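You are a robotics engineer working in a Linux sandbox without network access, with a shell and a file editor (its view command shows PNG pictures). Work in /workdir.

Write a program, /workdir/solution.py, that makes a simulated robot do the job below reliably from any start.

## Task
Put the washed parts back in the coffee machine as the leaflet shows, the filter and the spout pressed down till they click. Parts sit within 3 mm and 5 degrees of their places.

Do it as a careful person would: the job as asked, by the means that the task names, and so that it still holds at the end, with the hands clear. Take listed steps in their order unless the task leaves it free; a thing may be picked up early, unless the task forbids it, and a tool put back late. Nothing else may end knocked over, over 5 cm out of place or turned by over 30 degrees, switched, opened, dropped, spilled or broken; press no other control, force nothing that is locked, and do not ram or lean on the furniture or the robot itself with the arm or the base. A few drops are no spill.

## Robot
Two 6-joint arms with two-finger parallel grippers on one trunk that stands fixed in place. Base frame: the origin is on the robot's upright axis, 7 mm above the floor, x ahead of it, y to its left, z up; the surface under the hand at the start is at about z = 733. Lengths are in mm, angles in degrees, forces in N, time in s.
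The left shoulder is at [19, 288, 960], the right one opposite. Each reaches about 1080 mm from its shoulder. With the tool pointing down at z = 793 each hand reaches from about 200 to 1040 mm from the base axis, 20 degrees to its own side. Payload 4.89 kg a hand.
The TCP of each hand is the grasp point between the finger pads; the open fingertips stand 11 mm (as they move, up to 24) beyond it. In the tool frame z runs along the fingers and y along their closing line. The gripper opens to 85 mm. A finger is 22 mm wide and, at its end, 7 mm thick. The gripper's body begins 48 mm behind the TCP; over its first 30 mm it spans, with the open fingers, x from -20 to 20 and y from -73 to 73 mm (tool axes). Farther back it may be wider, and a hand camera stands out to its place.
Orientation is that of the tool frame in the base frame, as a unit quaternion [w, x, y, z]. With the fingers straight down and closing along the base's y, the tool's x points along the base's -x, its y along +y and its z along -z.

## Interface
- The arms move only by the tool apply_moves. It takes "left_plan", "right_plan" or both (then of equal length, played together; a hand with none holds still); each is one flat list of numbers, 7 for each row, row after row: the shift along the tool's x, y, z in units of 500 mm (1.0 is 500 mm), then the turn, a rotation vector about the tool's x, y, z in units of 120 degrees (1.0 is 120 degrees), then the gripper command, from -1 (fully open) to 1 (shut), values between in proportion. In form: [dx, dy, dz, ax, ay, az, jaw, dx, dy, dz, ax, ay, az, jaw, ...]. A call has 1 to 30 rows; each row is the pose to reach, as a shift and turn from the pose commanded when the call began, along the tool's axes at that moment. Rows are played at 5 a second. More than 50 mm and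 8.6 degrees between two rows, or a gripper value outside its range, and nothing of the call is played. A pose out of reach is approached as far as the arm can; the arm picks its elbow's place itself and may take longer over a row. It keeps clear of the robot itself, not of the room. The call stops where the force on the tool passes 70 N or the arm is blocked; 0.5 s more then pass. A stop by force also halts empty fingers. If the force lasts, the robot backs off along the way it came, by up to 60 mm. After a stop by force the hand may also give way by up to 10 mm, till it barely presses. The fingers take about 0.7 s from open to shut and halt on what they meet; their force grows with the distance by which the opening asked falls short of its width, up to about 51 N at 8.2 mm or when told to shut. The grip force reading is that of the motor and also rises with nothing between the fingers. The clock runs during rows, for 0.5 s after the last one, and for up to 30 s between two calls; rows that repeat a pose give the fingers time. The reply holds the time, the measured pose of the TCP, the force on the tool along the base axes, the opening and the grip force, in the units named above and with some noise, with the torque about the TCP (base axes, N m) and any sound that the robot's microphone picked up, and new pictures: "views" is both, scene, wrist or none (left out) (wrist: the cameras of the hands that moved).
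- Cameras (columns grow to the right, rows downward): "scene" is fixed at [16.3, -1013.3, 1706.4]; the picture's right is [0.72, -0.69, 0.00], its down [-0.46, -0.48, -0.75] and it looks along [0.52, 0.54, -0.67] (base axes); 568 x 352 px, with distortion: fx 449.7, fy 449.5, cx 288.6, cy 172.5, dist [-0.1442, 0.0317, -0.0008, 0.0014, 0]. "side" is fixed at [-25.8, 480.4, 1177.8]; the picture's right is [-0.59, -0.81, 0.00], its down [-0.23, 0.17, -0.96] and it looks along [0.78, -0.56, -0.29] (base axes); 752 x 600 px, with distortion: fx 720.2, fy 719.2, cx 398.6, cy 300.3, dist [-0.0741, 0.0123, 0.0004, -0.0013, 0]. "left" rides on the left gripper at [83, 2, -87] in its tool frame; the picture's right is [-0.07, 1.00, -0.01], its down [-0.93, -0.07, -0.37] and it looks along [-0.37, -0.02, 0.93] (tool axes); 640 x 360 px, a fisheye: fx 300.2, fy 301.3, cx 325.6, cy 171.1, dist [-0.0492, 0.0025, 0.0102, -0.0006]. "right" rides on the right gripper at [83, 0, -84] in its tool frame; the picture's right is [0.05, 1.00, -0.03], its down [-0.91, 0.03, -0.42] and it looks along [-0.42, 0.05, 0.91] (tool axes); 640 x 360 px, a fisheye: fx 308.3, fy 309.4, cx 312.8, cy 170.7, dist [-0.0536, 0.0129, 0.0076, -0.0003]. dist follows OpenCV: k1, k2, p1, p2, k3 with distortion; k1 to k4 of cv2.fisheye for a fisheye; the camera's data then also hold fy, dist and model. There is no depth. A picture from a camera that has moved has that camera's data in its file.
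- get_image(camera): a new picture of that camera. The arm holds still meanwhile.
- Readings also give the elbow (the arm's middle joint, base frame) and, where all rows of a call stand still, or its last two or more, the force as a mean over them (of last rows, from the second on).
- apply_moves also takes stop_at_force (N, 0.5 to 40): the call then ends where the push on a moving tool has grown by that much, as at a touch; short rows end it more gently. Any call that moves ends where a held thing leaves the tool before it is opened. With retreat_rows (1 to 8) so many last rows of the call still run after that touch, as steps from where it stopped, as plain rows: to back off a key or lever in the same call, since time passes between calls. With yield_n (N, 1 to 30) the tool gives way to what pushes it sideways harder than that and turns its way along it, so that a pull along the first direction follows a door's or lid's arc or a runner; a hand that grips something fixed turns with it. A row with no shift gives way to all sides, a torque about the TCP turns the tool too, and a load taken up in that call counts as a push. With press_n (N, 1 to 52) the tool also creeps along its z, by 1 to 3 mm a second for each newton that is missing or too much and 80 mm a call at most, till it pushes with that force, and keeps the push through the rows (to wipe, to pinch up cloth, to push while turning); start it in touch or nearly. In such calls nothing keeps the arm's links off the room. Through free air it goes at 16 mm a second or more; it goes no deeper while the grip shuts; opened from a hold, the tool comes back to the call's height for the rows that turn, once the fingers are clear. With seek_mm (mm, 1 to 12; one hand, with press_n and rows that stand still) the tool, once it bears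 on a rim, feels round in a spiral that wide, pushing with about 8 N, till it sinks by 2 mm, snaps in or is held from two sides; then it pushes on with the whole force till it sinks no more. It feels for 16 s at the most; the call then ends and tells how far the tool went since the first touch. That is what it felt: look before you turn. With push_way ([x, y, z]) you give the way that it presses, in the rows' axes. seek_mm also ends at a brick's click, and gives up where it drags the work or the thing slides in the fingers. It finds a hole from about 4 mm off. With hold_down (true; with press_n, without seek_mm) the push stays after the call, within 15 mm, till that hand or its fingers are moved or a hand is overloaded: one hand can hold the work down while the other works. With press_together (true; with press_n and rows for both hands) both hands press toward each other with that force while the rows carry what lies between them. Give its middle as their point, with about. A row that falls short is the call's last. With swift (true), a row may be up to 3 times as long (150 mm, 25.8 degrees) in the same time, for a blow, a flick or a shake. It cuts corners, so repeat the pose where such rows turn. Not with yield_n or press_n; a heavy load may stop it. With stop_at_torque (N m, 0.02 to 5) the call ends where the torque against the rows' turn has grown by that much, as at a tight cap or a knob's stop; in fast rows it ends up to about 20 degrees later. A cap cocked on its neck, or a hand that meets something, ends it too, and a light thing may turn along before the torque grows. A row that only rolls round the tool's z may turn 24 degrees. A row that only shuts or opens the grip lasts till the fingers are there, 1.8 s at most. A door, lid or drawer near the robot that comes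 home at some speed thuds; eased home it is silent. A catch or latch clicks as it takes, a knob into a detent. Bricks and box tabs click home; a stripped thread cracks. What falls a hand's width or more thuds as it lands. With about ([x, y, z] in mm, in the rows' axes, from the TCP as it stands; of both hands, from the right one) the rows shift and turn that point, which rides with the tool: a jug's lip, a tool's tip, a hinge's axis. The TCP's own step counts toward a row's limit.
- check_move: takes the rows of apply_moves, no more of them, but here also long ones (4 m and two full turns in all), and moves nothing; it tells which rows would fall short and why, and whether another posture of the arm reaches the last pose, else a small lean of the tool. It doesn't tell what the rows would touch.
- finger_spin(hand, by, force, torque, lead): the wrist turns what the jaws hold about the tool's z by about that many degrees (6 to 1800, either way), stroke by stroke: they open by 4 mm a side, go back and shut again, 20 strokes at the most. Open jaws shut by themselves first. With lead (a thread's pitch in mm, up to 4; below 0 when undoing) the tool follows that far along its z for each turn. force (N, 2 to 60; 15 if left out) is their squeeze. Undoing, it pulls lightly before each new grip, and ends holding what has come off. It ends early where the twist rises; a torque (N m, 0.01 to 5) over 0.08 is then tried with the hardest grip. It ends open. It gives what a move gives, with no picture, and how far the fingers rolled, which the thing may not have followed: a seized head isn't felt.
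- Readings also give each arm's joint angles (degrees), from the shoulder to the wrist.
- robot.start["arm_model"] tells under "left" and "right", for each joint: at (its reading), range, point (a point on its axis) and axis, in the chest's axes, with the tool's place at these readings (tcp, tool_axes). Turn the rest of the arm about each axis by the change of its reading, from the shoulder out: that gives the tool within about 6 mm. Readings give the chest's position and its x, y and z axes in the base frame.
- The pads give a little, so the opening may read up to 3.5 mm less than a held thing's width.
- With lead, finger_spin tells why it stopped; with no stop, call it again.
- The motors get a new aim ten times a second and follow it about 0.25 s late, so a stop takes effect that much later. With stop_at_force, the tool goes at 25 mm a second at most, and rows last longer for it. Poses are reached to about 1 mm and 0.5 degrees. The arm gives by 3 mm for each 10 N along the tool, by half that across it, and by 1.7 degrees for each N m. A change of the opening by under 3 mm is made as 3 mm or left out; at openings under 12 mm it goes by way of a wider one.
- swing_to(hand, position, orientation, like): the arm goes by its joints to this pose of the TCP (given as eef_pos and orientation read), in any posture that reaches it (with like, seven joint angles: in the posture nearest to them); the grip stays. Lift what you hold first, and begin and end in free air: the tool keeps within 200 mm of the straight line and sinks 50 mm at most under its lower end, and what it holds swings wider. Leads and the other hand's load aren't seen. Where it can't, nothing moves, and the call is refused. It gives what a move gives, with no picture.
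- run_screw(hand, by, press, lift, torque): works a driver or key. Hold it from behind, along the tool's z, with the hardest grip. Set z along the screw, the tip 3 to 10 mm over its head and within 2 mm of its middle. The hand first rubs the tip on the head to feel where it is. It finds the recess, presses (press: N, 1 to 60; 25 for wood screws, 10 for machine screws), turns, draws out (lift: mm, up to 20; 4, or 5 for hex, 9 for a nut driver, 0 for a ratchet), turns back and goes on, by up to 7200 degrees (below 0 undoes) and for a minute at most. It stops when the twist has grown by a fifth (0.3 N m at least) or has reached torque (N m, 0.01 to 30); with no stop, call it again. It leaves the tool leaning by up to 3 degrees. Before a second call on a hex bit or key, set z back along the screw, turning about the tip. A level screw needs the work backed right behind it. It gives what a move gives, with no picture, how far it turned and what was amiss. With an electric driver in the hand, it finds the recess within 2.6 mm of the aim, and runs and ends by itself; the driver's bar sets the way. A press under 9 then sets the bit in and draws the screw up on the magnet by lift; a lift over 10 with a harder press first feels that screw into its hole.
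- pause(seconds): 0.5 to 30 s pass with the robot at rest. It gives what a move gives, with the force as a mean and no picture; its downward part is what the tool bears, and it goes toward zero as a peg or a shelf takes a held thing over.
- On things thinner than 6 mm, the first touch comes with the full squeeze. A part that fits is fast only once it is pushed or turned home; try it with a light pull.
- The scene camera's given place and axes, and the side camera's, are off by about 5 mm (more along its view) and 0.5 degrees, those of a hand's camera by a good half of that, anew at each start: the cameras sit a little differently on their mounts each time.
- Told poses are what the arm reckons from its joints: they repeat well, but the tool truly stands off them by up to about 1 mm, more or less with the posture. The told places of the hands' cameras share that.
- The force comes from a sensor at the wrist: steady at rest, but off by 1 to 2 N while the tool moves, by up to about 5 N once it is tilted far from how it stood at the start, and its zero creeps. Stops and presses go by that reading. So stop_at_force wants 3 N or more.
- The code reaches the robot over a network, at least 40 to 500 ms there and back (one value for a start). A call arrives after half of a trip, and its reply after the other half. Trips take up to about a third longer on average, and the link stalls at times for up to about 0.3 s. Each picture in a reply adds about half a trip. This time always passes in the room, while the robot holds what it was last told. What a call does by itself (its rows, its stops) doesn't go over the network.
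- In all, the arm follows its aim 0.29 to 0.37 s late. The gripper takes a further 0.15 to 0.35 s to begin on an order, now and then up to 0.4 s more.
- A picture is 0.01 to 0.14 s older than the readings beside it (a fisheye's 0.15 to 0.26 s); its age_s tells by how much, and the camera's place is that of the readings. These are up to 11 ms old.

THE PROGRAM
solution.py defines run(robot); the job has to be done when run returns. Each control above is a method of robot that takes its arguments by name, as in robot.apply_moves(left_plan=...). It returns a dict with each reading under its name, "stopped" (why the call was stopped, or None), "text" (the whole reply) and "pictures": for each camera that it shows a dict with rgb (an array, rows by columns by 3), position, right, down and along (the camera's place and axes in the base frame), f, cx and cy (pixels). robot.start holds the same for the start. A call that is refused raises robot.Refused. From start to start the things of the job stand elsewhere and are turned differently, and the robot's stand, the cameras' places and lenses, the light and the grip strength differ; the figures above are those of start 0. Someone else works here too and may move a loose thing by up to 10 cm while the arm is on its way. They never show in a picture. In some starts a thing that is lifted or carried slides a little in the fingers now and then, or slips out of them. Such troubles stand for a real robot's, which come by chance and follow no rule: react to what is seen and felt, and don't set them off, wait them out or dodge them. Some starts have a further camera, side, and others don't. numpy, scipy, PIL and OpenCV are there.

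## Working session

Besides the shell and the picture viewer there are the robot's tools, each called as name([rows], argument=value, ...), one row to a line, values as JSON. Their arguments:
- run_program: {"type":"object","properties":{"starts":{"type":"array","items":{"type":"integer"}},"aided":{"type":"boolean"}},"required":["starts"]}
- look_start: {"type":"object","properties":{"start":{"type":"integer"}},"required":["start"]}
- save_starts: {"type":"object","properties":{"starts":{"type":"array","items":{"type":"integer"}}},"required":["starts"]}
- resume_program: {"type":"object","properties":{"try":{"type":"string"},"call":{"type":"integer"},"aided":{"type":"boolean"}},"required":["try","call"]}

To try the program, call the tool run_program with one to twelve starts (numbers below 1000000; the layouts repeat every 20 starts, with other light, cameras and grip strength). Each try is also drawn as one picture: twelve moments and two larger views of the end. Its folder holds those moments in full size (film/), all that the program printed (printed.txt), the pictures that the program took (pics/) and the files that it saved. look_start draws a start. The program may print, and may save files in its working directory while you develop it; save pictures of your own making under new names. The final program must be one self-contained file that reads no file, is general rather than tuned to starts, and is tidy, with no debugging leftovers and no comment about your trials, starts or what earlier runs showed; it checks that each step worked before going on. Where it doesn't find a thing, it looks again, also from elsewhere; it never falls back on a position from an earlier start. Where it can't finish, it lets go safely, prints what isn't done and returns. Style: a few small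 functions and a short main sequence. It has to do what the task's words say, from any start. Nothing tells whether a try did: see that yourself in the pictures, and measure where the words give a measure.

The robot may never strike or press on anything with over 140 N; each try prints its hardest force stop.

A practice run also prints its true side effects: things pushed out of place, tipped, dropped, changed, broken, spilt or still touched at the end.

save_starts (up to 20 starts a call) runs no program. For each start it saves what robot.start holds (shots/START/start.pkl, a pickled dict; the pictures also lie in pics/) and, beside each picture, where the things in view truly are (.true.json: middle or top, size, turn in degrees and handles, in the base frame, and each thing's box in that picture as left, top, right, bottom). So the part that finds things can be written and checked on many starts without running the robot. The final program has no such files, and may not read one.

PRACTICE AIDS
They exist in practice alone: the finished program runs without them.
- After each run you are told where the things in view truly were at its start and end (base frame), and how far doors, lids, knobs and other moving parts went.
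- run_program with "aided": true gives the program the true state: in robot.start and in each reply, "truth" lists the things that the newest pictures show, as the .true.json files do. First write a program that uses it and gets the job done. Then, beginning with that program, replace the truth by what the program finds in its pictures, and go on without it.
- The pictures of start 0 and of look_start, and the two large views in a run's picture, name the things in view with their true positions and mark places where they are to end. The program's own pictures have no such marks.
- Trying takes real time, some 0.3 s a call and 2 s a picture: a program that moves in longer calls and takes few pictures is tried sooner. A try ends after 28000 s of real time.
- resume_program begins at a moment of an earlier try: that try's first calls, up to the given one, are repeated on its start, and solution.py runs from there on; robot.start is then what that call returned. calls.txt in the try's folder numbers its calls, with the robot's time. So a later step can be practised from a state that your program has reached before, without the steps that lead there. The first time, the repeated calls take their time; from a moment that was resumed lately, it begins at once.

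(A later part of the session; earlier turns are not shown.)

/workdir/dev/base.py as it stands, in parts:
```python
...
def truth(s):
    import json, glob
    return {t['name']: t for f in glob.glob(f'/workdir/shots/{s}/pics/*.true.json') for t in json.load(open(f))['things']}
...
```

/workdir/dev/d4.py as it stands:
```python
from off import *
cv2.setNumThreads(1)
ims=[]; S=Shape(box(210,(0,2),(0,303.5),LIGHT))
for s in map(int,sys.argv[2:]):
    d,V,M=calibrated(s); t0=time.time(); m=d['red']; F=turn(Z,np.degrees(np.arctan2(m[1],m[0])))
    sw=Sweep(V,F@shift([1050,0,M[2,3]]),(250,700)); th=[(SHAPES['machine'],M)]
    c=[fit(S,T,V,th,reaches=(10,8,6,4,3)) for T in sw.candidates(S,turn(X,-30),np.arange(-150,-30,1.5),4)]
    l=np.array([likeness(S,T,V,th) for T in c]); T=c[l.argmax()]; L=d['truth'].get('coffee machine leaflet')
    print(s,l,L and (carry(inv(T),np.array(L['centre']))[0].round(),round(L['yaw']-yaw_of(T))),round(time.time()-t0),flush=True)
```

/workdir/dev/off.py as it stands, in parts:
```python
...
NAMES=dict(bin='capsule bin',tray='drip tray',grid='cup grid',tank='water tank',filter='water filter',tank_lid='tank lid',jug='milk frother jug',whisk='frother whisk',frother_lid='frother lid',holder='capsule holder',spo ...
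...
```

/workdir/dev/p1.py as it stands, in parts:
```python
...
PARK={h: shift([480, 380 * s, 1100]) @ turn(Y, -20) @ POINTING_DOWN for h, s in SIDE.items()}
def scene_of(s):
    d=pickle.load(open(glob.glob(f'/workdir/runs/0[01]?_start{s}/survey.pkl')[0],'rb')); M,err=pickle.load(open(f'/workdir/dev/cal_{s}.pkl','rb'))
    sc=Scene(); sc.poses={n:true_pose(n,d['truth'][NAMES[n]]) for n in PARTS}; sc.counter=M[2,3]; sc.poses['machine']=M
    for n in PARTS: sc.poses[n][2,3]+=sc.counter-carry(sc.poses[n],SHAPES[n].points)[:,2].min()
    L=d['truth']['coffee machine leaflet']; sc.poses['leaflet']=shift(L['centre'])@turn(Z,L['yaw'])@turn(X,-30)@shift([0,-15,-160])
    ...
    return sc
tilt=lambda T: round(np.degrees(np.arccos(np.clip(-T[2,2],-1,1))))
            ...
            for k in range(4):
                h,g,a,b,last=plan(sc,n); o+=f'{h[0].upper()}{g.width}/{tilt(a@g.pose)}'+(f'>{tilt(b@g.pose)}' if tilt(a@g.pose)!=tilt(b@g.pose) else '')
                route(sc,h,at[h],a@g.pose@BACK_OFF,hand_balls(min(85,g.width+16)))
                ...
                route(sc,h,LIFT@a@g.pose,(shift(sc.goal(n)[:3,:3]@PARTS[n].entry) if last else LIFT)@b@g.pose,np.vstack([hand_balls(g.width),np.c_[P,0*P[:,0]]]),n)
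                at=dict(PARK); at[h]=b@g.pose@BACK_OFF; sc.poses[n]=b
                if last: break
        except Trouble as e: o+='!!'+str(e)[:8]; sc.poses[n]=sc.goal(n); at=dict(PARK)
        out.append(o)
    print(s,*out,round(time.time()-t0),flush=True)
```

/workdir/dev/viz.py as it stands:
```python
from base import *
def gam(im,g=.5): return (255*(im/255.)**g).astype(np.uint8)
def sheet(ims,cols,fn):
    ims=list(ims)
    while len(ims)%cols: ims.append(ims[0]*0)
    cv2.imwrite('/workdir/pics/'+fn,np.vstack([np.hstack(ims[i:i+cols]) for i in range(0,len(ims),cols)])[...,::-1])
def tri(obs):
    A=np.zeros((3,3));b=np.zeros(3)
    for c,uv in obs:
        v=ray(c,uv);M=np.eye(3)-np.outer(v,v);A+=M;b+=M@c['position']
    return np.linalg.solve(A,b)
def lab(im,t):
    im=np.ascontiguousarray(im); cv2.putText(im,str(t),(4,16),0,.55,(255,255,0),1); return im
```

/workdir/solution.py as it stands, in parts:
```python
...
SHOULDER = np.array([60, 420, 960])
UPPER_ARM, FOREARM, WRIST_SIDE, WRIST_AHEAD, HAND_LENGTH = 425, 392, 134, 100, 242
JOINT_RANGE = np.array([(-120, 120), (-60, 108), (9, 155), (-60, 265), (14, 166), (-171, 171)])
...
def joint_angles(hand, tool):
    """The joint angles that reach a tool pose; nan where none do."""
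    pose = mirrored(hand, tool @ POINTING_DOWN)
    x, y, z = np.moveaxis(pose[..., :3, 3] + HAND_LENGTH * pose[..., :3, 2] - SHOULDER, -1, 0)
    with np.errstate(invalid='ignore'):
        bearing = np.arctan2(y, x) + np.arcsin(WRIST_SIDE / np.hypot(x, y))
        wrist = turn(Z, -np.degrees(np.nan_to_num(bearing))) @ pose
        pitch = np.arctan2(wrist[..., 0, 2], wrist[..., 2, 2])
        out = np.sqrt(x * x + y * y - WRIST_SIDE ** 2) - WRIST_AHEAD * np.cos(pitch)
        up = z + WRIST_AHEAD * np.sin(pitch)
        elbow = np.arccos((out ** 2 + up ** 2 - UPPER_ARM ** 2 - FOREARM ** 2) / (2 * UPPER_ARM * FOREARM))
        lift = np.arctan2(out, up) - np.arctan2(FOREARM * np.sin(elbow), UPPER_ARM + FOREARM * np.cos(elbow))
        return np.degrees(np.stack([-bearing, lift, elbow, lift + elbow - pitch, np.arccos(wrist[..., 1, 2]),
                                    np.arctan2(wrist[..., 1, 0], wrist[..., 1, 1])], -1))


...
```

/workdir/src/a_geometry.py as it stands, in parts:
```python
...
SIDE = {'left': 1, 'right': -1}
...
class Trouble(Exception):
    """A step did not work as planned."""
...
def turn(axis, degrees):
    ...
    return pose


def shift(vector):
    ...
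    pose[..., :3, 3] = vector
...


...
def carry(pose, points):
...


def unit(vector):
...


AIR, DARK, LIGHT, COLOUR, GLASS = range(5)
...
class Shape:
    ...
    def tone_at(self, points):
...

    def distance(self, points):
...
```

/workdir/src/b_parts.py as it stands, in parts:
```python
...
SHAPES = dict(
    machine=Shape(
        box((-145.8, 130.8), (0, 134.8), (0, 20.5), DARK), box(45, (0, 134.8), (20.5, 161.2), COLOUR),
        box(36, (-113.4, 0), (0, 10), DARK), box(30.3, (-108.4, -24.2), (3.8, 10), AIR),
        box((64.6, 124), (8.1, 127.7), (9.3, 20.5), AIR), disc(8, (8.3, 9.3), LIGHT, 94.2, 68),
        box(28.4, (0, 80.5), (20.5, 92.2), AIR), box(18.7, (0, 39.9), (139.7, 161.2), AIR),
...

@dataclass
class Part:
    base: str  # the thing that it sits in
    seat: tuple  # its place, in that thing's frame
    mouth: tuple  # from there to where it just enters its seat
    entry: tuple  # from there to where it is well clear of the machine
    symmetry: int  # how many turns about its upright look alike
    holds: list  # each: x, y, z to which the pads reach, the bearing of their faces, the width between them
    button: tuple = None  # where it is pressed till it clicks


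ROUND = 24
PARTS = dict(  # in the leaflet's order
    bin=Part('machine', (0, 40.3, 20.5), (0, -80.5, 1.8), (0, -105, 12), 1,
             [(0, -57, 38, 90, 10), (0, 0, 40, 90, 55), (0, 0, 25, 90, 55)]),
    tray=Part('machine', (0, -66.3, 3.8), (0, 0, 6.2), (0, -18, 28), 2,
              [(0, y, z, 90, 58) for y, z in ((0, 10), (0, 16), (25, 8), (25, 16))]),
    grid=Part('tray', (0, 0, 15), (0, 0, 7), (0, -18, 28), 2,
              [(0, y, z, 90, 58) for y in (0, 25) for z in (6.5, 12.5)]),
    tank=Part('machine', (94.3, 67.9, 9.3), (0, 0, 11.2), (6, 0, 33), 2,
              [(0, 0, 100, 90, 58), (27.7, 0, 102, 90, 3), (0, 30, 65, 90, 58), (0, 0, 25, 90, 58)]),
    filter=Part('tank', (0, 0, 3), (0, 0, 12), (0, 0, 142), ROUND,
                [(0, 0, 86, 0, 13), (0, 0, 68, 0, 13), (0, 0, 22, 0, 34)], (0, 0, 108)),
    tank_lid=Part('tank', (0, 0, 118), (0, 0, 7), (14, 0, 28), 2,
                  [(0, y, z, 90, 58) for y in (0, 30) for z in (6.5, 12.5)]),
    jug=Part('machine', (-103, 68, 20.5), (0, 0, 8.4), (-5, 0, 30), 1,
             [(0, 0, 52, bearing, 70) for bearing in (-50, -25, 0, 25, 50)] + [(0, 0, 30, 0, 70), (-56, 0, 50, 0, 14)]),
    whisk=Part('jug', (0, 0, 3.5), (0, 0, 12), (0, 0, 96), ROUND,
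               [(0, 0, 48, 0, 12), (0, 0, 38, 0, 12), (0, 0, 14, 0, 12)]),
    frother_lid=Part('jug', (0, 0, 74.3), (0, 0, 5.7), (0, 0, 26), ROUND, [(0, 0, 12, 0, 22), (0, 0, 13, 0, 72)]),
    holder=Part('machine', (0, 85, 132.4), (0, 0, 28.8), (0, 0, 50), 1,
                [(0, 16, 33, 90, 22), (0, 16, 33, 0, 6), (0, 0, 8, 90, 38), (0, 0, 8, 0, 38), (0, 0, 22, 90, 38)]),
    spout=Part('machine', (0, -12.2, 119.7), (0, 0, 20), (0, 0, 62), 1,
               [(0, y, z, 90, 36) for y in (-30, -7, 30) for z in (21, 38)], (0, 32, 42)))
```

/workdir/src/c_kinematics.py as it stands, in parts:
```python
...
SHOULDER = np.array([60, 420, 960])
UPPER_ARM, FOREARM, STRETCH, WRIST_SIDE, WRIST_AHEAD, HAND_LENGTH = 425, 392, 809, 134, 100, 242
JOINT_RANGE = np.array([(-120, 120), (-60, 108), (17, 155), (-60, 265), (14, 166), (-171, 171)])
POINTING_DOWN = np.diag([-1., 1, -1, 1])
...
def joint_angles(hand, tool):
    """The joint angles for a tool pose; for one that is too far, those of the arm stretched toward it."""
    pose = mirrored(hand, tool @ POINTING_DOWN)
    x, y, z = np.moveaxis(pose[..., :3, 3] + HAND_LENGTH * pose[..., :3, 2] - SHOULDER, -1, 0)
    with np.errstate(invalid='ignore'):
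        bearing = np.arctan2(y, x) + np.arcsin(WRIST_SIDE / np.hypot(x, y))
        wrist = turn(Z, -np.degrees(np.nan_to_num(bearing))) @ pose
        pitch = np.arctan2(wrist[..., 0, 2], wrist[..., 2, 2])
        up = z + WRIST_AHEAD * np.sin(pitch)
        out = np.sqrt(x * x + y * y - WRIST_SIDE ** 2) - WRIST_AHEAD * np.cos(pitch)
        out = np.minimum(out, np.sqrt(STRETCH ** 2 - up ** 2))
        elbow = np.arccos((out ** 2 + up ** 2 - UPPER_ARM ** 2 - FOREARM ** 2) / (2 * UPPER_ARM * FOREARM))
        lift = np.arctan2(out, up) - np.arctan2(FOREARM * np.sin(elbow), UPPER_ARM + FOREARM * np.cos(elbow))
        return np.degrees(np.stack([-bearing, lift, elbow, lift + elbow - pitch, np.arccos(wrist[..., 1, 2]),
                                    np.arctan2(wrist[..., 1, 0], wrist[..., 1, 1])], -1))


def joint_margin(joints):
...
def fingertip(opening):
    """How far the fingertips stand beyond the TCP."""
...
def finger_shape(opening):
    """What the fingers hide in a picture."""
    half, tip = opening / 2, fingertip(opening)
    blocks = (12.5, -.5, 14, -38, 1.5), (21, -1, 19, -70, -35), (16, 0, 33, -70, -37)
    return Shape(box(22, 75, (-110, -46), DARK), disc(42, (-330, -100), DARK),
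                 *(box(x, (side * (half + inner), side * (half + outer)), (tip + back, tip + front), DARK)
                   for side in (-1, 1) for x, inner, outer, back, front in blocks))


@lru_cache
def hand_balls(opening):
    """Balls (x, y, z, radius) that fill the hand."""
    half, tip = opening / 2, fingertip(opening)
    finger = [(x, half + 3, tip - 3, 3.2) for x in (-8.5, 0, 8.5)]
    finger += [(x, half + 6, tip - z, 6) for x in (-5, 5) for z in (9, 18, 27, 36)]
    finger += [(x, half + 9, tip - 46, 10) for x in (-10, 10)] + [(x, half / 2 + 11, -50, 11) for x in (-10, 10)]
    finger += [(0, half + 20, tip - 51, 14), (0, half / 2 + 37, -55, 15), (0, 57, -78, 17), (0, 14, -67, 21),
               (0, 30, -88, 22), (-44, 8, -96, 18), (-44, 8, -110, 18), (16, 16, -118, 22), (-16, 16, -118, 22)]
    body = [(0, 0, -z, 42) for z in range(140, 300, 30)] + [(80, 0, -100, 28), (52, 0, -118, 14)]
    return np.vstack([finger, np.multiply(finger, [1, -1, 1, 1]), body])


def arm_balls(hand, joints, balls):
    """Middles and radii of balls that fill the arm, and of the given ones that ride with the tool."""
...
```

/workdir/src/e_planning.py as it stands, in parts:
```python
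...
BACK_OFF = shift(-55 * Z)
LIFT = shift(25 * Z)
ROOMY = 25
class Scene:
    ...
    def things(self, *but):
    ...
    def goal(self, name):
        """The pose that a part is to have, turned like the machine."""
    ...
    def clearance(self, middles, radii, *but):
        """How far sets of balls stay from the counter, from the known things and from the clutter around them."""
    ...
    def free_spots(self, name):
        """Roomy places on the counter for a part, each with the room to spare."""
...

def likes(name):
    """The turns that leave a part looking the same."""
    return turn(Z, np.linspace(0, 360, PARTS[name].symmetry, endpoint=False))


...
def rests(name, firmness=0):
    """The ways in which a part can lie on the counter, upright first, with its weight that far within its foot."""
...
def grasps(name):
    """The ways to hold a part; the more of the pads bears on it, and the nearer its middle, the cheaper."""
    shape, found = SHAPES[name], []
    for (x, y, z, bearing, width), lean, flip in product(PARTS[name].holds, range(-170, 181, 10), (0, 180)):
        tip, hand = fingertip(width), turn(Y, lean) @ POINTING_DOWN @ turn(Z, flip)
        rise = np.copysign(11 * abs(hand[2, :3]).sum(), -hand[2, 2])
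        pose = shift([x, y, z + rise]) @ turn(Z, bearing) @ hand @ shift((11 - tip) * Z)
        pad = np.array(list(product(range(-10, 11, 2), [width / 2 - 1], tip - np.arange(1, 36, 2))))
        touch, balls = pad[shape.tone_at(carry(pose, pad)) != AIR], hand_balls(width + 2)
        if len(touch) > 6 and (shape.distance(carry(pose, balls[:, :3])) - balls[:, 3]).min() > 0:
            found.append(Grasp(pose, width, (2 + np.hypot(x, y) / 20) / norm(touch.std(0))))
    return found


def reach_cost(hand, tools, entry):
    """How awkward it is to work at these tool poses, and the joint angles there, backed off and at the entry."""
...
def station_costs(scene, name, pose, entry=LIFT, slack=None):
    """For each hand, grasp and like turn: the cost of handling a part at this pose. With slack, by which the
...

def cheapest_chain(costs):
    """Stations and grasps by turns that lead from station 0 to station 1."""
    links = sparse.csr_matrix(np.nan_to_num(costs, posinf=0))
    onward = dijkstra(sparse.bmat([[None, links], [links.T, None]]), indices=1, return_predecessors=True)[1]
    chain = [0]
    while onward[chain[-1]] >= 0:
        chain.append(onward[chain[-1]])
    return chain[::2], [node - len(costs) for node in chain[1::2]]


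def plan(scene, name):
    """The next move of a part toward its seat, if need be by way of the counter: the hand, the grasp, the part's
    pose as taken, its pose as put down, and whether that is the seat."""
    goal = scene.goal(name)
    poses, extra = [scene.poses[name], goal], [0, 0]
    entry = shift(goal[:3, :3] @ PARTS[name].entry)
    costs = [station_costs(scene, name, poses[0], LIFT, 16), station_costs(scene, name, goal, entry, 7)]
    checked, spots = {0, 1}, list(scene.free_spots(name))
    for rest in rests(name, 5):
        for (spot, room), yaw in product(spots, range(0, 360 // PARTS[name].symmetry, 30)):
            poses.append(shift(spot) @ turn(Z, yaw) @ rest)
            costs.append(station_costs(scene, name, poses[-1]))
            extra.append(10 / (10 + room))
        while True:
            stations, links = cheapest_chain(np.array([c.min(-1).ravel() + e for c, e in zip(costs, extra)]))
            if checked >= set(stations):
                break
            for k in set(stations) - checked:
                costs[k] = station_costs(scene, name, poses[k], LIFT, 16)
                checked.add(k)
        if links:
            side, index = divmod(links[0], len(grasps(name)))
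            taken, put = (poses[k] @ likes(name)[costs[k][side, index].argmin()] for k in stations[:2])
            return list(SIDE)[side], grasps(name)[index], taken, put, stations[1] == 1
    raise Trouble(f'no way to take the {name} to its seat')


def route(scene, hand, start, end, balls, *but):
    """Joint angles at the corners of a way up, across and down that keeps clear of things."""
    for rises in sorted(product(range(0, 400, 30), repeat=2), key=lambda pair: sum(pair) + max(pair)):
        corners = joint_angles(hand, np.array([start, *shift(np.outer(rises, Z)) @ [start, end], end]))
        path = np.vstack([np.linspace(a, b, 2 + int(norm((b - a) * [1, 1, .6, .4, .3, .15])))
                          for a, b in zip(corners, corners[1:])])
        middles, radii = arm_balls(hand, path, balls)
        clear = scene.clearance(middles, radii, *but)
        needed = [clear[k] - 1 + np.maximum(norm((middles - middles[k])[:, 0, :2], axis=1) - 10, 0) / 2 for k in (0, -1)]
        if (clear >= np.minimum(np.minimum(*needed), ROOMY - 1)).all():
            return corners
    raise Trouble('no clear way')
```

View /workdir/pics/a.png

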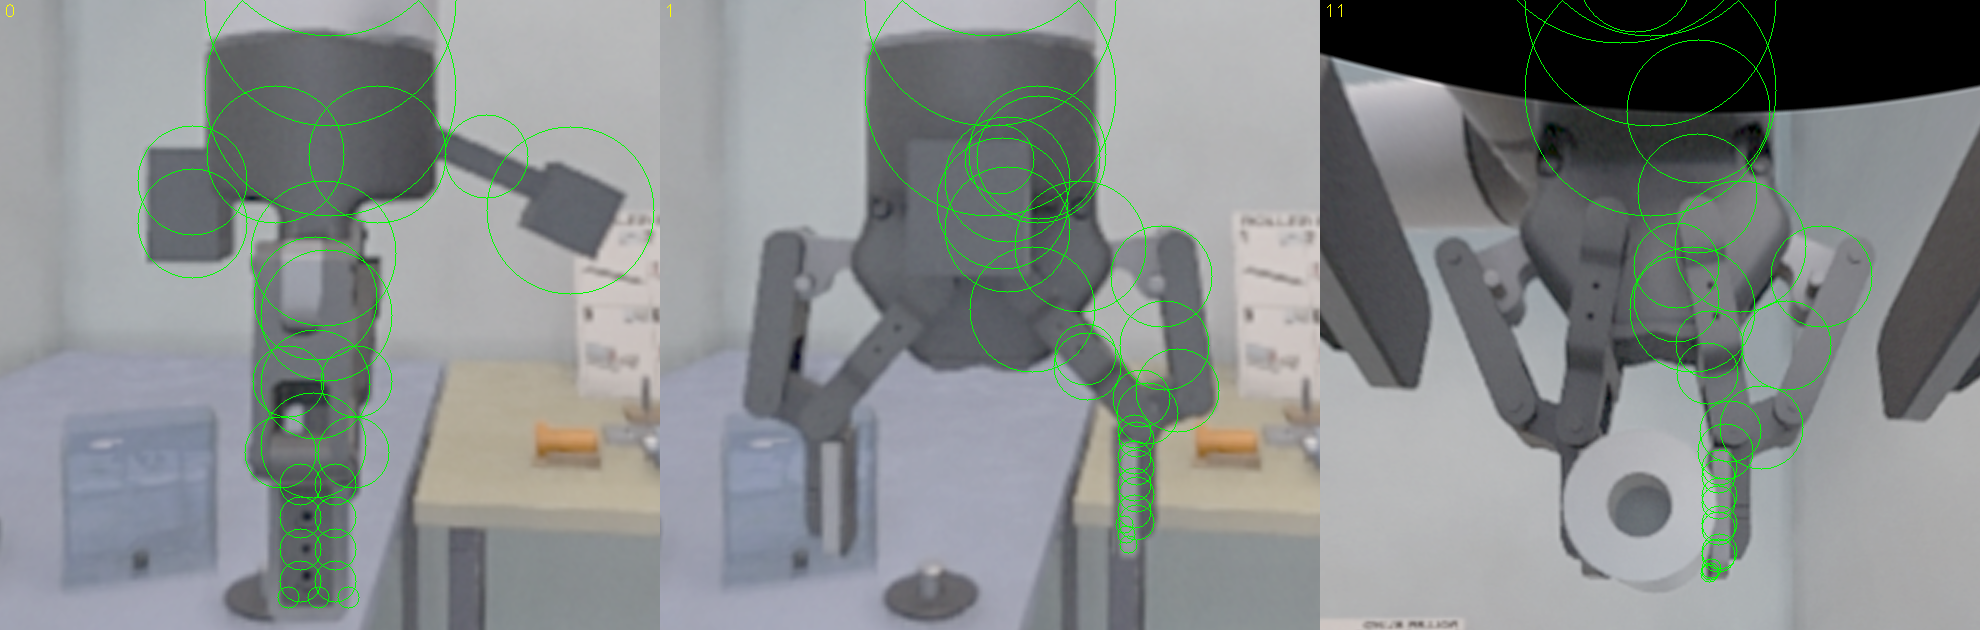

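```bash
cd /workdir; python3 - <<'E'
p='src/e_planning.py'; s=open(p).read()
s=s.replace("    for (x, y, z, bearing, width), lean, flip in product(PARTS[name].holds, range(-170, 181, 10), (0, 180)):","    leans = [*range(-170, 181, 10), *range(-45, 46, 10)]\n    for (x, y, z, bearing, width), lean, flip in product(PARTS[name].holds, leans, (0, 180)):")
open(p,'w').write(s)
p='src/b_parts.py'; s=open(p).read()
s=s.replace("[(0, 0, 86, 0, 13), (0, 0, 68, 0, 13), (0, 0, 22, 0, 34)]","[(0, 0, 93, 0, 13), (0, 0, 84, 0, 13), (0, 0, 22, 0, 34)]")
s=s.replace("[(0, 0, 48, 0, 12), (0, 0, 38, 0, 12), (0, 0, 14, 0, 12)]","[(0, 0, 54, 0, 12), (0, 0, 46, 0, 12), (0, 0, 14, 0, 12)]")
s=s.replace("(27.7, 0, 102, 90, 3), ","(27.7, 0, 102, 90, 3), (0, 0, 116, 90, 58), ")
s=s.replace("[(0, 0, 30, 0, 70), (-56, 0, 50, 0, 14)]","[(0, 0, 30, 0, 70), (-54, 0, 50, 0, 14), (0, 33, 58, 0, 5), (0, -33, 58, 0, 5)]")
open(p,'w').write(s)
E
cd dev; cat > p2.py <<'E'
from p1 import *
for a in sys.argv[1:]:
    s,n=a.split(':'); sc=scene_of(int(s))
    for m in PARTS:
        if m==n: break
        sc.poses[m]=sc.goal(m)
    g=sc.goal(n); print(a,'spots',[(p[:2].round().tolist(),round(r)) for p,r in sc.free_spots(n)])
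    for lab_,pose,entry,slack in (('pick',sc.poses[n],LIFT,16),('goal',g,shift(g[:3,:3]@PARTS[n].entry),7)):
        c0=station_costs(sc,n,pose,entry); c1=station_costs(sc,n,pose,entry,slack)
        for k,h in enumerate(SIDE):
            res=[]
            for i,j in np.argwhere(np.isfinite(c0[k])):
                G=grasps(n)[i]; T=pose@likes(n)[j]@G.pose; q=reach_cost(h,T,entry)[1]; b=hand_balls(G.width+slack if G.width+slack<85 else 85)
                m,r=arm_balls(h,q,b); cl=sc.clearance(m[...,None,:],r[:,None],n); w=np.unravel_index(cl.argmin(),cl.shape)
                res.append((round(float(cl.min()),1),G.width,tilt(T),int(w[0]),b[w[1]].round().tolist() if w[1]<len(b) else int(w[1]-len(b))))
            print('  ',lab_,h,np.isfinite(c0[k]).sum(),np.isfinite(c1[k]).sum(),sorted(res,key=lambda r:-r[0])[:2])
E
OMP_NUM_THREADS=1 python3 p2.py 1:bin 9:bin 14:jug 14:whisk 5:jug 5:whisk 5:filter 18:whisk 8:holder 11:filter
```

```text
1:bin spots [([940.0, -365.0], 21), ([1000.0, 70.0], 7), ([700.0, -350.0], 5)]
   pick left 0 0 []
   pick right 0 0 []
   goal left 19 8 [(3.2, 10, 15, 0, [-8.0, -12.0, 21.0, 3.0]), (2.9, 10, 10, 0, [-10.0, -18.0, -22.0, 10.0])]
   goal right 68 17 [(3.2, 10, 15, 0, [-8.0, -12.0, 21.0, 3.0]), (3.2, 10, 15, 0, [8.0, 12.0, 21.0, 3.0])]
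9:bin spots [([940.0, 115.0], 35), ([865.0, 100.0], 20), ([715.0, -245.0], 15), ([970.0, 190.0], 10)]
   pick left 0 0 []
   pick right 0 0 []
   goal left 38 18 [(3.2, 10, 15, 0, [-8.0, 12.0, 21.0, 3.0]), (3.2, 10, 15, 0, [8.0, 12.0, 21.0, 3.0])]
   goal right 68 18 [(3.2, 10, 15, 0, [-8.0, 12.0, 21.0, 3.0]), (3.2, 10, 15, 0, [8.0, 12.0, 21.0, 3.0])]
14:jug spots [([850.0, -410.0], 46), ([925.0, -380.0], 46), ([970.0, -320.0], 37), ([955.0, 130.0], 36), ([805.0, -350.0], 29), ([925.0, 205.0], 13), ([760.0, -275.0], 10), ([910.0, 70.0], 10)]
   pick left 1 1 [(25.0, 70, 50, 0, [-8.0, 46.0, 8.0, 3.0])]
   pick right 0 0 []
   goal left 4 0 [(-29.0, 70, 45, 0, [0.0, -30.0, -88.0, 22.0]), (-32.8, 70, 60, 0, [0.0, -30.0, -88.0, 22.0])]
   goal right 61 0 [(-5.5, 5, 25, 0, [-44.0, 8.0, -96.0, 18.0]), (-16.4, 70, 25, 0, [80.0, 0.0, -100.0, 28.0])]
14:whisk spots [([850.0, -410.0], 80), ([925.0, -380.0], 80), ([970.0, -320.0], 71), ([955.0, 130.0], 70), ([805.0, -350.0], 63), ([925.0, 205.0], 47), ([760.0, -275.0], 44), ([910.0, 70.0], 44), ([1015.0, -245.0], 36), ([1000.0, -395.0], 35), ([1015.0, 85.0], 34), ([865.0, 250.0], 29), ([805.0, -470.0], 27), ([730.0, -80.0], 22), ([910.0, -455.0], 20), ([880.0, -320.0], 16), ([1045.0, -170.0], 10), ([880.0, 145.0], 7)]
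   pick left 2656 2356 [(25.0, 12, 70, 0, [-8.0, 17.0, 21.0, 3.0]), (25.0, 12, 60, 0, [-8.0, 17.0, 21.0, 3.0])]
   pick right 2848 2392 [(25.0, 12, 70, 0, [-8.0, 17.0, 21.0, 3.0]), (25.0, 12, 60, 0, [-8.0, 17.0, 21.0, 3.0])]
   goal left 154 0 [(-4.1, 12, 70, 0, [10.0, 18.0, -22.0, 10.0]), (-4.1, 12, 70, 0, [-10.0, 18.0, -22.0, 10.0])]
   goal right 476 0 [(-10.7, 12, 30, 0, [0.0, -42.0, -55.0, 15.0]), (-10.7, 12, 30, 0, [0.0, -42.0, -55.0, 15.0])]
5:jug spots [([955.0, -230.0], 19), ([955.0, 145.0], 10), ([835.0, 310.0], 9), ([790.0, -290.0], 6)]
   pick left 296 278 [(25.0, 70, 40, 0, [-8.0, 46.0, 8.0, 3.0]), (25.0, 70, 40, 0, [-8.0, 46.0, 8.0, 3.0])]
   pick right 224 206 [(25.0, 70, 50, 0, [-8.0, 46.0, 8.0, 3.0]), (25.0, 70, 50, 0, [-8.0, 46.0, 8.0, 3.0])]
   goal left 19 0 [(-19.5, 70, 30, 0, [0.0, -56.0, -55.0, 15.0]), (-22.0, 70, 35, 0, [0.0, 57.0, -78.0, 17.0])]
   goal right 76 0 [(1.2, 5, 20, 0, [-44.0, 8.0, -96.0, 18.0]), (-5.5, 5, 25, 0, [-44.0, 8.0, -96.0, 18.0])]
5:whisk spots [([895.0, 175.0], 80), ([880.0, 250.0], 80), ([955.0, -230.0], 53), ([835.0, 310.0], 43), ([790.0, -290.0], 40), ([970.0, 130.0], 33), ([790.0, -380.0], 33), ([895.0, 100.0], 31), ([820.0, 160.0], 29), ([1000.0, -350.0], 26), ([955.0, 220.0], 24), ([880.0, -245.0], 23), ([865.0, -440.0], 22), ([775.0, 265.0], 21), ([940.0, 295.0], 18), ([730.0, 115.0], 16), ([985.0, -155.0], 15), ([955.0, -410.0], 15), ([745.0, -215.0], 13), ([730.0, -20.0], 9), ([1015.0, 70.0], 7)]
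   pick left 2306 2108 [(25.0, 12, 70, 0, [-8.0, 17.0, 21.0, 3.0]), (25.0, 12, 70, 0, [-8.0, 17.0, 21.0, 3.0])]
   pick right 328 136 [(25.0, 12, 60, 0, [-8.0, 17.0, 21.0, 3.0]), (25.0, 12, 50, 0, [-8.0, 17.0, 21.0, 3.0])]
   goal left 420 4 [(1.7, 12, 40, 0, [0.0, -57.0, -78.0, 17.0]), (1.7, 12, 40, 0, [0.0, 57.0, -78.0, 17.0])]
   goal right 584 0 [(-5.9, 12, 25, 0, [-44.0, 8.0, -96.0, 18.0]), (-5.9, 12, 25, 0, [-44.0, -8.0, -96.0, 18.0])]
5:filter spots [([955.0, -230.0], 34), ([955.0, 145.0], 25), ([835.0, 310.0], 24), ([880.0, 115.0], 20), ([910.0, 295.0], 18), ([790.0, -290.0], 15), ([1000.0, -350.0], 7)]
   pick left 0 0 []
   pick right 526 8 [(2.2, 13, 15, 0, [-8.0, -18.0, 21.0, 3.0]), (2.2, 13, 15, 0, [-8.0, 18.0, 21.0, 3.0])]
   goal left 938 66 [(4.4, 13, 20, 0, [-5.0, -16.0, 6.0, 6.0]), (4.4, 13, 20, 0, [5.0, 16.0, 6.0, 6.0])]
   goal right 2140 456 [(13.7, 13, 0, 0, [-10.0, 19.0, -22.0, 10.0]), (13.7, 13, 0, 0, [10.0, 19.0, -22.0, 10.0])]
18:whisk spots [([820.0, -410.0], 80), ([760.0, -365.0], 76), ([895.0, -425.0], 69), ([790.0, 25.0], 47), ([715.0, -290.0], 44), ([715.0, -215.0], 44), ([820.0, 175.0], 41), ([745.0, -440.0], 41), ([955.0, -380.0], 34), ([745.0, 220.0], 32), ([715.0, 10.0], 31), ([805.0, 100.0], 22), ([865.0, -350.0], 20), ([985.0, -290.0], 14), ([895.0, 160.0], 13), ([685.0, -80.0], 12), ([685.0, -365.0], 11), ([850.0, -485.0], 11)]
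   pick left 2368 2184 [(25.0, 12, 70, 0, [-8.0, 17.0, 21.0, 3.0]), (25.0, 12, 60, 0, [-8.0, 17.0, 21.0, 3.0])]
   pick right 316 234 [(25.0, 12, 60, 0, [-8.0, 17.0, 21.0, 3.0]), (25.0, 12, 60, 0, [-8.0, 17.0, 21.0, 3.0])]
   goal left 414 16 [(5.9, 12, 35, 0, [10.0, 18.0, -22.0, 10.0]), (5.9, 12, 35, 0, [-10.0, 18.0, -22.0, 10.0])]
   goal right 818 6 [(3.7, 12, 15, 0, [0.0, 57.0, -78.0, 17.0]), (3.7, 12, 15, 0, [0.0, 57.0, -78.0, 17.0])]
8:holder spots [([850.0, -470.0], 83), ([790.0, -425.0], 83), ([745.0, -365.0], 69), ([895.0, -410.0], 67), ([790.0, 100.0], 55), ([715.0, 40.0], 47), ([835.0, -365.0], 39), ([925.0, 70.0], 38), ([940.0, -350.0], 37), ([955.0, -5.0], 34), ([700.0, -110.0], 32), ([790.0, -305.0], 31), ([985.0, -80.0], 28), ([865.0, -545.0], 27), ([715.0, -440.0], 26), ([685.0, -35.0], 25), ([685.0, -320.0], 22), ([925.0, -485.0], 21), ([775.0, -500.0], 20), ([1015.0, -155.0], 15), ([850.0, 55.0], 9), ([985.0, -290.0], 7), ([835.0, 160.0], 5)]
   pick left 0 0 []
   pick right 16 0 [(-20.2, 6, 45, 1, [0.0, -57.0, -78.0, 17.0]), (-22.6, 6, 45, 0, [80.0, 0.0, -100.0, 28.0])]
   goal left 22 10 [(4.9, 6, 40, 0, [8.0, 10.0, 21.0, 3.0]), (4.9, 6, 40, 0, [-8.0, -10.0, 21.0, 3.0])]
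   goal right 109 35 [(5.5, 22, 40, 0, [8.0, -18.0, 21.0, 3.0]), (5.5, 22, 40, 0, [-8.0, 18.0, 21.0, 3.0])]
11:filter spots [([910.0, 175.0], 30), ([670.0, -170.0], 19), ([805.0, -380.0], 19), ([700.0, 175.0], 13), ([970.0, 130.0], 9)]
   pick left 1098 104 [(8.0, 34, 0, 0, [-8.0, 28.0, 18.0, 3.0]), (8.0, 34, 0, 0, [-8.0, 28.0, 18.0, 3.0])]
   pick right 1102 80 [(8.0, 34, 0, 0, [-8.0, 28.0, 18.0, 3.0]), (8.0, 34, 0, 0, [-8.0, 28.0, 18.0, 3.0])]
   goal left 488 0 [(1.5, 13, 30, 0, [-10.0, 19.0, -22.0, 10.0]), (1.5, 13, 30, 0, [-10.0, 19.0, -22.0, 10.0])]
   goal right 668 18 [(4.4, 13, 25, 0, [-5.0, 16.0, 15.0, 6.0]), (4.4, 13, 25, 0, [5.0, -16.0, 15.0, 6.0])]
```

save_starts(starts=[21,34,54,1008])

```text
shots/21: start.pkl, pics/000_scene.true.json, pics/000_right.true.json, pics/000_left.true.json, pics/000_side.true.json
shots/34: start.pkl, pics/000_scene.true.json, pics/000_right.true.json, pics/000_left.true.json, pics/000_side.true.json
shots/54: start.pkl, pics/000_scene.true.json, pics/000_right.true.json, pics/000_left.true.json, pics/000_side.true.json
shots/1008: start.pkl, pics/000_scene.true.json, pics/000_right.true.json, pics/000_left.true.json, pics/000_side.true.json
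```

```bash
cd /workdir/dev; python3 -c "
from off import *
for s in (1,21,14,34,54,8,1008):
    t=B.truth(s); print(s,[(n[:5],*map(int,t[m]['centre'][:2]),int(t[m]['yaw'])) for n,m in NAMES.items() if m in t and n in ('bin','jug','holder','machine','filter','spout')], t['coffee machine']['centre'][2])
"
```

```text
Traceback (most recent call last):
  File "<string>", line 4, in <module>
    t=B.truth(s); print(s,[(n[:5],*map(int,t[m]['centre'][:2]),int(t[m]['yaw'])) for n,m in NAMES.items() if m in t and n in ('bin','jug','holder','machine','filter','spout')], t['coffee machine']['centre'][2])
                                                                                                                                                                                 ~^^^^^^^^^^^^^^^^^^
KeyError: 'coffee machine'
```

```bash
cd /workdir/dev; python3 -c "
from off import *
for s in (1,21,14,34,54,8,1008):
    t=B.truth(s); print(s,[(n[:5],*map(int,t[m]['centre'][:2]),int(t[m]['yaw'])) for n,m in NAMES.items() if m in t and n in ('bin','jug','holder','machine','filter','spout')])
"
```

```text
1 [('bin', 1039, 143, 162), ('filte', 800, -330, -49), ('jug', 692, 12, -155), ('holde', 758, 74, 106), ('spout', 910, 108, 178)]
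21 [('bin', 1039, 143, 162), ('filte', 800, -330, -49), ('jug', 692, 12, -155), ('holde', 758, 74, 106), ('spout', 910, 108, 178)]
14 [('bin', 903, 331, -129), ('filte', 814, -345, -154), ('jug', 1066, 117, 42), ('holde', 727, 38, -3), ('spout', 812, 137, 166)]
34 [('bin', 903, 332, -129), ('filte', 814, -345, -154), ('jug', 1066, 118, 42), ('holde', 727, 38, -3), ('spout', 812, 137, 166)]
54 [('bin', 903, 332, -129), ('filte', 814, -345, -154), ('jug', 1066, 118, 42), ('holde', 727, 38, -3), ('spout', 812, 137, 166)]
8 [('bin', 649, 63, 7), ('filte', 656, -355, -35), ('jug', 896, 79, 92), ('holde', 1024, -65, -123), ('spout', 931, 182, 102)]
1008 [('bin', 649, 63, 7), ('filte', 656, -355, -35), ('jug', 896, 79, 92), ('holde', 1024, -65, -123), ('spout', 931, 182, 102)]
```

```bash
cd /workdir
python3 - <<'E'
p='src/c_kinematics.py'; s=open(p).read()
a=s.index("    half, tip = opening / 2, fingertip(opening)\n    finger = [(x, half + 3"); b=s.index("    body = [(0, 0, -z")
s=s[:a]+'''    half, tip = opening / 2, fingertip(opening)
    finger = [(x, half + 3, tip - 3, 3.2) for x in (-8.5, 0, 8.5)]
    finger += [(x, half + 6, tip - z, 6) for x in (-5, 5) for z in (9, 18, 27, 36)]
    finger += [(x, half + 8, tip - 45, 8.5) for x in (-12, 12)] + [(x, half / 2 + 10, -48, 9) for x in (-12, 12)]
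    finger += [*np.linspace((0, half + 23, tip - 52, 10), (0, 59 + half / 20, -69 - half / 2, 10), 4)]
    finger += [(0, half + 13, tip - 38, 8), (0, 14, -67, 21), (0, 24, -86, 20), (-44, 8, -96, 18), (-44, 8, -110, 18),
               (16, 16, -118, 20), (-16, 16, -118, 20)]
'''+s[b:]
s=s.replace("425, 392, 809,","425, 392, 815.4,").replace("(17, 155)","(7, 155)")
open(p,'w').write(s)

p='src/b_parts.py'; s=open(p).read()
a=s.index("ROUND = 24")
s=s[:a]+'''def walls(x, y, z):
    return [(x, 0, z, 90, 3), (-x, 0, z, 90, 3), (0, y, z, 0, 3), (0, -y, z, 0, 3)]


ROUND = 0
PARTS = dict(  # in the leaflet's order
    bin=Part('machine', (0, 40.3, 20.5), (0, -80.5, 1.8), (0, -105, 12), 1,
             [(0, -57, 38, 90, 10), (0, 0, 40, 90, 55), (0, 0, 25, 90, 55), *walls(26.3, 38.8, 54)]),
    tray=Part('machine', (0, -66.3, 3.8), (0, 0, 6.2), (0, -18, 28), 2,
              [(0, y, z, 90, 58) for y in (0, 25) for z in (10, 16)] + walls(27.6, 39.7, 8)[::2]),
    grid=Part('tray', (0, 0, 15), (0, 0, 7), (0, -18, 28), 2,
              [(0, y, z, 90, 58) for y in (0, 25) for z in (6.5, 12.5)]),
    tank=Part('machine', (94.3, 67.9, 9.3), (0, 0, 11.2), (6, 0, 30), 2,
              [(0, y, z, 90, 58) for y, z in ((0, 100), (0, 116), (30, 65), (0, 25))] + walls(27.7, 57.7, 102)[::2]),
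    filter=Part('tank', (0, 0, 3), (0, 0, 12), (0, 0, 136), ROUND,
                [(0, 0, 93, 0, 13), (0, 0, 84, 0, 13), (0, 0, 22, 0, 34)], (0, 0, 108)),
    tank_lid=Part('tank', (0, 0, 118), (0, 0, 7), (14, 0, 28), 2,
                  [(0, y, z, 90, 58) for y in (0, 35) for z in (6.5, 12.5)]),
    jug=Part('machine', (-103, 68, 20.5), (0, 0, 8.4), (0, 0, 26), 1,
             [(0, 0, 30, 0, 70), (-54, 0, 50, 0, 14), *((0, 0, 52, bearing, 70) for bearing in range(-60, 61, 20)),
              *((*turn(Z, bearing)[:2, 1] * 33, 60, bearing, 5) for bearing in range(135, 406, 15))]),
    whisk=Part('jug', (0, 0, 3.5), (0, 0, 12), (0, 0, 90), ROUND,
               [(0, 0, 54, 0, 12), (0, 0, 46, 0, 12), (0, 0, 14, 0, 12)]),
    frother_lid=Part('jug', (0, 0, 74.3), (0, 0, 5.7), (0, 0, 26), ROUND, [(0, 0, 12, 0, 22), (0, 0, 13, 0, 72)]),
    holder=Part('machine', (0, 85, 132.4), (0, 0, 28.8), (0, 0, 46), 1,
                [(0, 16, 33, 90, 22), (0, 16, 33, 0, 6), (0, 0, 8, 90, 38), (0, 0, 8, 0, 38), (0, 0, 22, 90, 38)]),
    spout=Part('machine', (0, -12.2, 119.7), (0, 0, 20), (0, 0, 58), 1,
               [(0, y, z, 90, 36) for y in (-30, -7, 30) for z in (21, 38)], (0, 32, 42)))


'''
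open(p,'w').write(s)

p='src/e_planning.py'; s=open(p).read()
s=s.replace('''def likes(name):
    """The turns that leave a part looking the same."""
    return turn(Z, np.linspace(0, 360, PARTS[name].symmetry, endpoint=False))''','''def likes(name, count=24):
    """The turns that leave a part looking the same; so many of them for a round one."""
    return turn(Z, np.linspace(0, 360, PARTS[name].symmetry or count, endpoint=False))''')
a=s.index("@dataclass\nclass Grasp"); b=s.index("def cheapest_chain")
s=s[:a]+'''@dataclass
class Grasp:
    pose: np.ndarray  # of the tool, in the part's frame
    width: int
    cost: float


@lru_cache
def grasps(name, tight):
    """The ways to hold a part; the more of the pads bears on it, and the nearer its middle, the cheaper."""
    shape, found = SHAPES[name], []
    leans = np.union1d(range(-170, 181, 10), np.arange(-60, 60, 2.5) * tight)
    for (x, y, z, bearing, width), lean, flip in product(PARTS[name].holds, leans, (0, 180)):
        tip, hand = fingertip(width), turn(Y, lean) @ POINTING_DOWN @ turn(Z, flip)
        rise = np.copysign(11 * abs(hand[2, :3]).sum(), -hand[2, 2])
        pose = shift([x, y, z + rise]) @ turn(Z, bearing) @ hand @ shift((11 - tip) * Z)
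        pad = np.array(list(product(range(-10, 11, 2), [width / 2 - 1, 1 - width / 2], tip - np.arange(1, 36, 2))))
        touch, balls = pad[shape.tone_at(carry(pose, pad)) != AIR], hand_balls(width + 2)
        if len(touch) > 12 and (shape.distance(carry(pose, balls[:, :3])) - balls[:, 3]).min() > 0:
            found.append(Grasp(pose, width, (2 + np.hypot(x, y) / 10) / norm(touch.std(0)[::2])))
    return found


def reach_cost(hand, tools, entries):
    """How awkward it is to work at these tool poses, and the joint angles there, backed off and at the entries."""
    joints = joint_angles(hand, np.array([tools, tools @ BACK_OFF, entries]))
    margin = joint_margin(joints).min(0)
    feasible = (margin > 2) & (np.ptp(joints, axis=0).max(-1) < 60)
    return np.where(feasible, 5 * (1 + tools[..., 2, 2]) + 8 / (5 + abs(margin)), np.inf), joints


class Station:
    """A place where a part is taken or put: its equally good poses there, where it comes in from for each, and how
    much the fingers open. costs holds, by hand, grasp and pose, what handling it there takes."""

    def __init__(self, choices, poses, entries, slack=16, extra=0):
        self.poses, self.slack, self.extra, self.checked = poses, slack, extra, False
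        self.choices, self.entries = choices, entries
        self.rate(lambda middles, radii: 2, 0, range(0))

    def rate(self, clearance, least, openings):
        held = np.array([grasp.pose for grasp in self.choices])[:, None]
        tools, entries = self.poses @ held, self.entries @ held
        widths, own = np.array([(grasp.width, grasp.cost) for grasp in self.choices]).T[..., None] + 0 * tools[..., 0, 0]
        self.costs = np.full((2, *widths.shape), np.inf)
        for (hand, row), width in product(zip(SIDE, self.costs), np.unique(widths)):
            chosen = (widths == width) & (tools[..., 2, 2] < -.3)
            cost, joints = reach_cost(hand, tools[chosen], entries[chosen])
            clear = np.where(np.isfinite(cost), ROOMY if openings else 2., -1.)
            for angles, opening in zip(joints[[0, 0, 1, 2]], openings):
                open_ = clear > least
                balls = arm_balls(hand, angles[open_], hand_balls(min(85, width + opening)))
                clear[open_] = np.minimum(clear[open_], clearance(*balls))
            row[chosen] = cost + (own + self.extra)[chosen] + np.where(clear > least, 4 / (2 + abs(clear)), np.inf)

    def check(self, scene, name, least):
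        self.checked = True
        self.rate(lambda *balls: scene.clearance(*balls, name), least, (self.slack, 6, self.slack, 6))


'''+s[b:]
a=s.index("def plan("); b=s.index("def route(")
s=s[:a]+'''def plan(scene, name):
    """The next move of a part toward its seat, if need be by way of the counter: the hand, the grasp, the part's
    pose as taken, its pose as put down, and whether that is the seat."""
    part, goal = PARTS[name], scene.goal(name)
    for tight in (False, True):
        choices, least, turns = grasps(name, tight), .5 if tight else 2.5, likes(name, 72 if tight else 24)
        here, seats = scene.poses[name] @ likes(name), goal @ turns
        entries, extra = shift(goal[:3, :3] @ part.entry) @ seats, 0
        if tight and not part.button:
            seats, entries = np.vstack([seats, shift(part.mouth[2] * .55 * Z) @ seats]), np.vstack([entries] * 2)
            extra = np.repeat([0, .5], len(turns))
        stations = [Station(choices, here, LIFT @ here), Station(choices, seats, entries, 7, extra)]
        for rest in rests(name, 5):
            for (spot, room), yaw in product(scene.free_spots(name), range(0, 360 // (part.symmetry or 12), 30)):
                poses = shift(spot) @ turn(Z, yaw) @ rest @ likes(name)
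                stations.append(Station(choices, poses, LIFT @ poses, extra=10 / (10 + room)))
            while True:
                chain, links = cheapest_chain(np.array([station.costs.min(-1).ravel() for station in stations]))
                unchecked = [stations[k] for k in chain if not stations[k].checked]
                if not unchecked:
                    break
                for station in unchecked:
                    station.check(scene, name, least)
            if links:
                side, index = divmod(links[0], len(choices))
                taken, put = (stations[k].poses[stations[k].costs[side, index].argmin()] for k in chain[:2])
                plan.tight = tight
                return list(SIDE)[side], choices[index], taken, put, chain[1] == 1
            if not all(np.isfinite(station.costs).any() for station in stations[:2]):
                break
    raise Trouble(f'no way to take the {name} to its seat')


'''+s[b:]
s=s.replace("needed = [clear[k] - 1 + np.maximum(norm((middles - middles[k])[:, 0, :2], axis=1) - 10, 0) / 2 for k in (0, -1)]","needed = [min(clear[k] / 2, clear[k] - 1) + norm((middles - middles[k])[:, 0, :2], axis=1) / 3 for k in (0, -1)]")
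open(p,'w').write(s)
p='dev/p1.py'; s=open(p).read()
s=s.replace("o+=f'{h[0].upper()}","o+='*'*plan.tight+f'{h[0].upper()}").replace("grasps(n)","grasps(n,False)")
s=s.replace("        out.append(o)","        if '*' in o or '!' in o or k>0 or os.environ.get('ALL'): out.append(o)").replace("from off import *","from off import *\nimport os")
open(p,'w').write(s)
E
cd dev; export OMP_NUM_THREADS=1; python3 p1.py 0 1 2 3 4 5 6 7 8 9 > o1 2>&1 & python3 p1.py 10 11 12 13 14 15 16 17 18 19 > o2 2>&1; wait; cat o1 o2
```

```text
0 filter:R34/40>50R13/0 holder:L38/0R6/10 7
1 bin:L3/30R10/20 filter:R34/40>50R13/0 5
2 filter:L34/30>60R13/20 4
3 filter:R34/30>60R13/0 4
4 filter:R34/40>50R13/20 4
5 bin:L55/0L10/20 filter:!!no way t jug:R70/10R5/20 6
6 bin:R55/10R10/20 filter:R34/40>50R13/0 5
7 tank:*L3/32>33!!no clear filter:R34/40>50R13/20 6
8 filter:R34/40>50R13/10 holder:L38/50R22/10 spout:L36/10R36/0 4
9 bin:L3/20L10/20 filter:!!no way t holder:L38/0R22/10 11
10 filter:R34/50>40R13/20 6
11 tank:L3/20!!no clear filter:*L34/42>48*R13/23 11
12 filter:R13/30>60R13/10 jug:R5/10!!no clear 6
13 filter:R34/30>60R13/20 4
14 filter:R34/40>50R13/0 jug:L70/50R5/20!!no clear whisk:*R12/25 10
15 bin:L55/0R10/20 filter:R34/40>50R13/10 spout:L36/0R36/0 5
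16 tank:L58/30R3/0 filter:R34/40>50R13/10 4
17 filter:R34/40>50R13/20 jug:L70/30L70/0 3
18 filter:R34/40>50R13/0 holder:L38/20R6/10 3
19 filter:R34/40>50R13/0 jug:R70/0L70/20 5
```

```bash
cd /workdir; python3 - <<'E'
p='src/c_kinematics.py'; s=open(p).read()
s=s.replace("        out = np.minimum(out, np.sqrt(STRETCH ** 2 - up ** 2))\n","").replace("FOREARM, STRETCH, WRIST_SIDE","FOREARM, WRIST_SIDE").replace("392, 815.4,","392,")
s=s.replace("The joint angles for a tool pose; for one that is too far, those of the arm stretched toward it.","The joint angles that reach a tool pose; nan where none do.")
open(p,'w').write(s)
p='src/e_planning.py'; s=open(p).read()
a=s.index("def route(")
s=s[:a]+'''def ladder(hand, pose):
    """Joint angles for a pose and for rungs above it, the tool leaning outward where the arm is too short."""
    hinge = unit(np.cross(pose[:3, 3] - SHOULDER * [1, SIDE[hand], 1], Z))
    rungs = shift(pose[:3, 3] + np.arange(0, 400, 30)[:, None, None] * Z)
    joints = joint_angles(hand, rungs @ turn(hinge, np.arange(0, 60, 2)) @ shift(-pose[:3, 3]) @ pose)
    return [row[margin > 0][0] for row, margin in zip(joints, joint_margin(joints)) if margin.max() > 0]


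def route(scene, hand, start, end, balls, *but):
    """Joint angles at the corners of a way up, across and down that keeps clear of things."""
    ups, downs = ladder(hand, start), ladder(hand, end)
    for i, j in sorted(product(range(len(ups)), range(len(downs))), key=lambda pair: sum(pair) + max(pair)):
        corners = ups[0], ups[i], downs[j], downs[0]
        path = np.vstack([np.linspace(a, b, 2 + int(norm((b - a) * [1, 1, .6, .4, .3, .15])))
                          for a, b in zip(corners, corners[1:])])
        middles, radii = arm_balls(hand, path, balls)
        clear = scene.clearance(middles, radii, *but)
        needed = [min(clear[k] / 2, clear[k] - 1) + norm((middles - middles[k])[:, 0, :2], axis=1) / 5 for k in (0, -1)]
        if (clear >= np.minimum(np.minimum(*needed), ROOMY - 1)).all():
            route.last = i, j
            return corners
    raise Trouble('no clear way')


'''
s=s.replace("for rest in rests(name, 5):","for rest in rests(name, 0 if tight else 5):")
open(p,'w').write(s)
p='dev/p1.py'; s=open(p).read()
s=s.replace("                at=dict(PARK); at[h]","                o+='(%d,%d)'%route.last; at=dict(PARK); at[h]")
open(p,'w').write(s)
E
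cd dev; export OMP_NUM_THREADS=1; ALL=1 python3 p1.py 5 7 9 > o1 2>&1 & ALL=1 python3 p1.py 11 12 14 > o2 2>&1; wait; cat o1 o2
```

```text
5 bin:L55/0(2,3)L10/20(0,1) tray:R58/10(5,6) grid:L58/0(2,2) tank:R3/0(1,1) filter:*R13/15>1(0,2)*R34/20>70(2,2)R13/0(3,3) tank_l:R58/0(1,3) jug:R70/10(6,6)R5/20(5,5) whisk:L12/40(0,2) frothe:R22/20(1,5) holder:R6/30(0,2) spout:L36/10(0,2) 12
7 bin:R10/20(1,1) tray:R58/10(0,1) grid:R58/0(3,2) tank:*L3/32>33(5,5) filter:R34/40>50(2,3)R13/20(3,2) tank_l:R58/10(1,1) jug:R70/10(5,5) whisk:L12/10(1,1) frothe:L22/10(2,2) holder:R22/20(1,2) spout:L36/10(0,2) 5
9 bin:L3/20(5,6)L10/20(0,6) tray:R58/10(4,4) grid:R58/0(0,1) tank:R3/0(0,1) filter:*R34/0>1(0,0)R13/20>70(3,3)R13/0(0,2) tank_l:R58/0(0,1) jug:L70/10(0,1) whisk:R12/10(1,2) frothe:L22/10(1,2) holder:L38/0(0,0)R22/10(2,2) spout:R36/0(2,3) 14
11 bin:L10/20(5,6) tray:R58/10(1,1) grid:R58/0(2,3) tank:L3/20(3,6) filter:*L34/42>48(1,1)*R13/23(4,3) tank_l:R58/20(2,3) jug:R70/10(5,5) whisk:L12/0(1,2) frothe:L22/0(1,2) holder:L6/40(1,3) spout:R36/0(3,3) 10
12 bin:R10/20(0,1) tray:R58/10(1,1) grid:R58/0(0,1) tank:R3/30(5,5) filter:R13/30>60(6,8)R13/10(3,4) tank_l:R58/0(3,3) jug:R5/10(2,6) whisk:L12/20(1,1) frothe:R22/20(1,1) holder:R6/40(1,2) spout:R36/0(2,2) 5
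14 bin:L10/20(1,2) tray:L58/10(2,1) grid:R58/0(3,6) tank:R3/0(5,5) filter:R34/40>50(1,2)R13/0(2,2) tank_l:R58/0(3,2) jug:L70/50(5,6)R5/20(6,6) whisk:*R12/25(4,4) frothe:R22/30(5,6) holder:R6/10(2,3) spout:L36/10(2,2) 10
```

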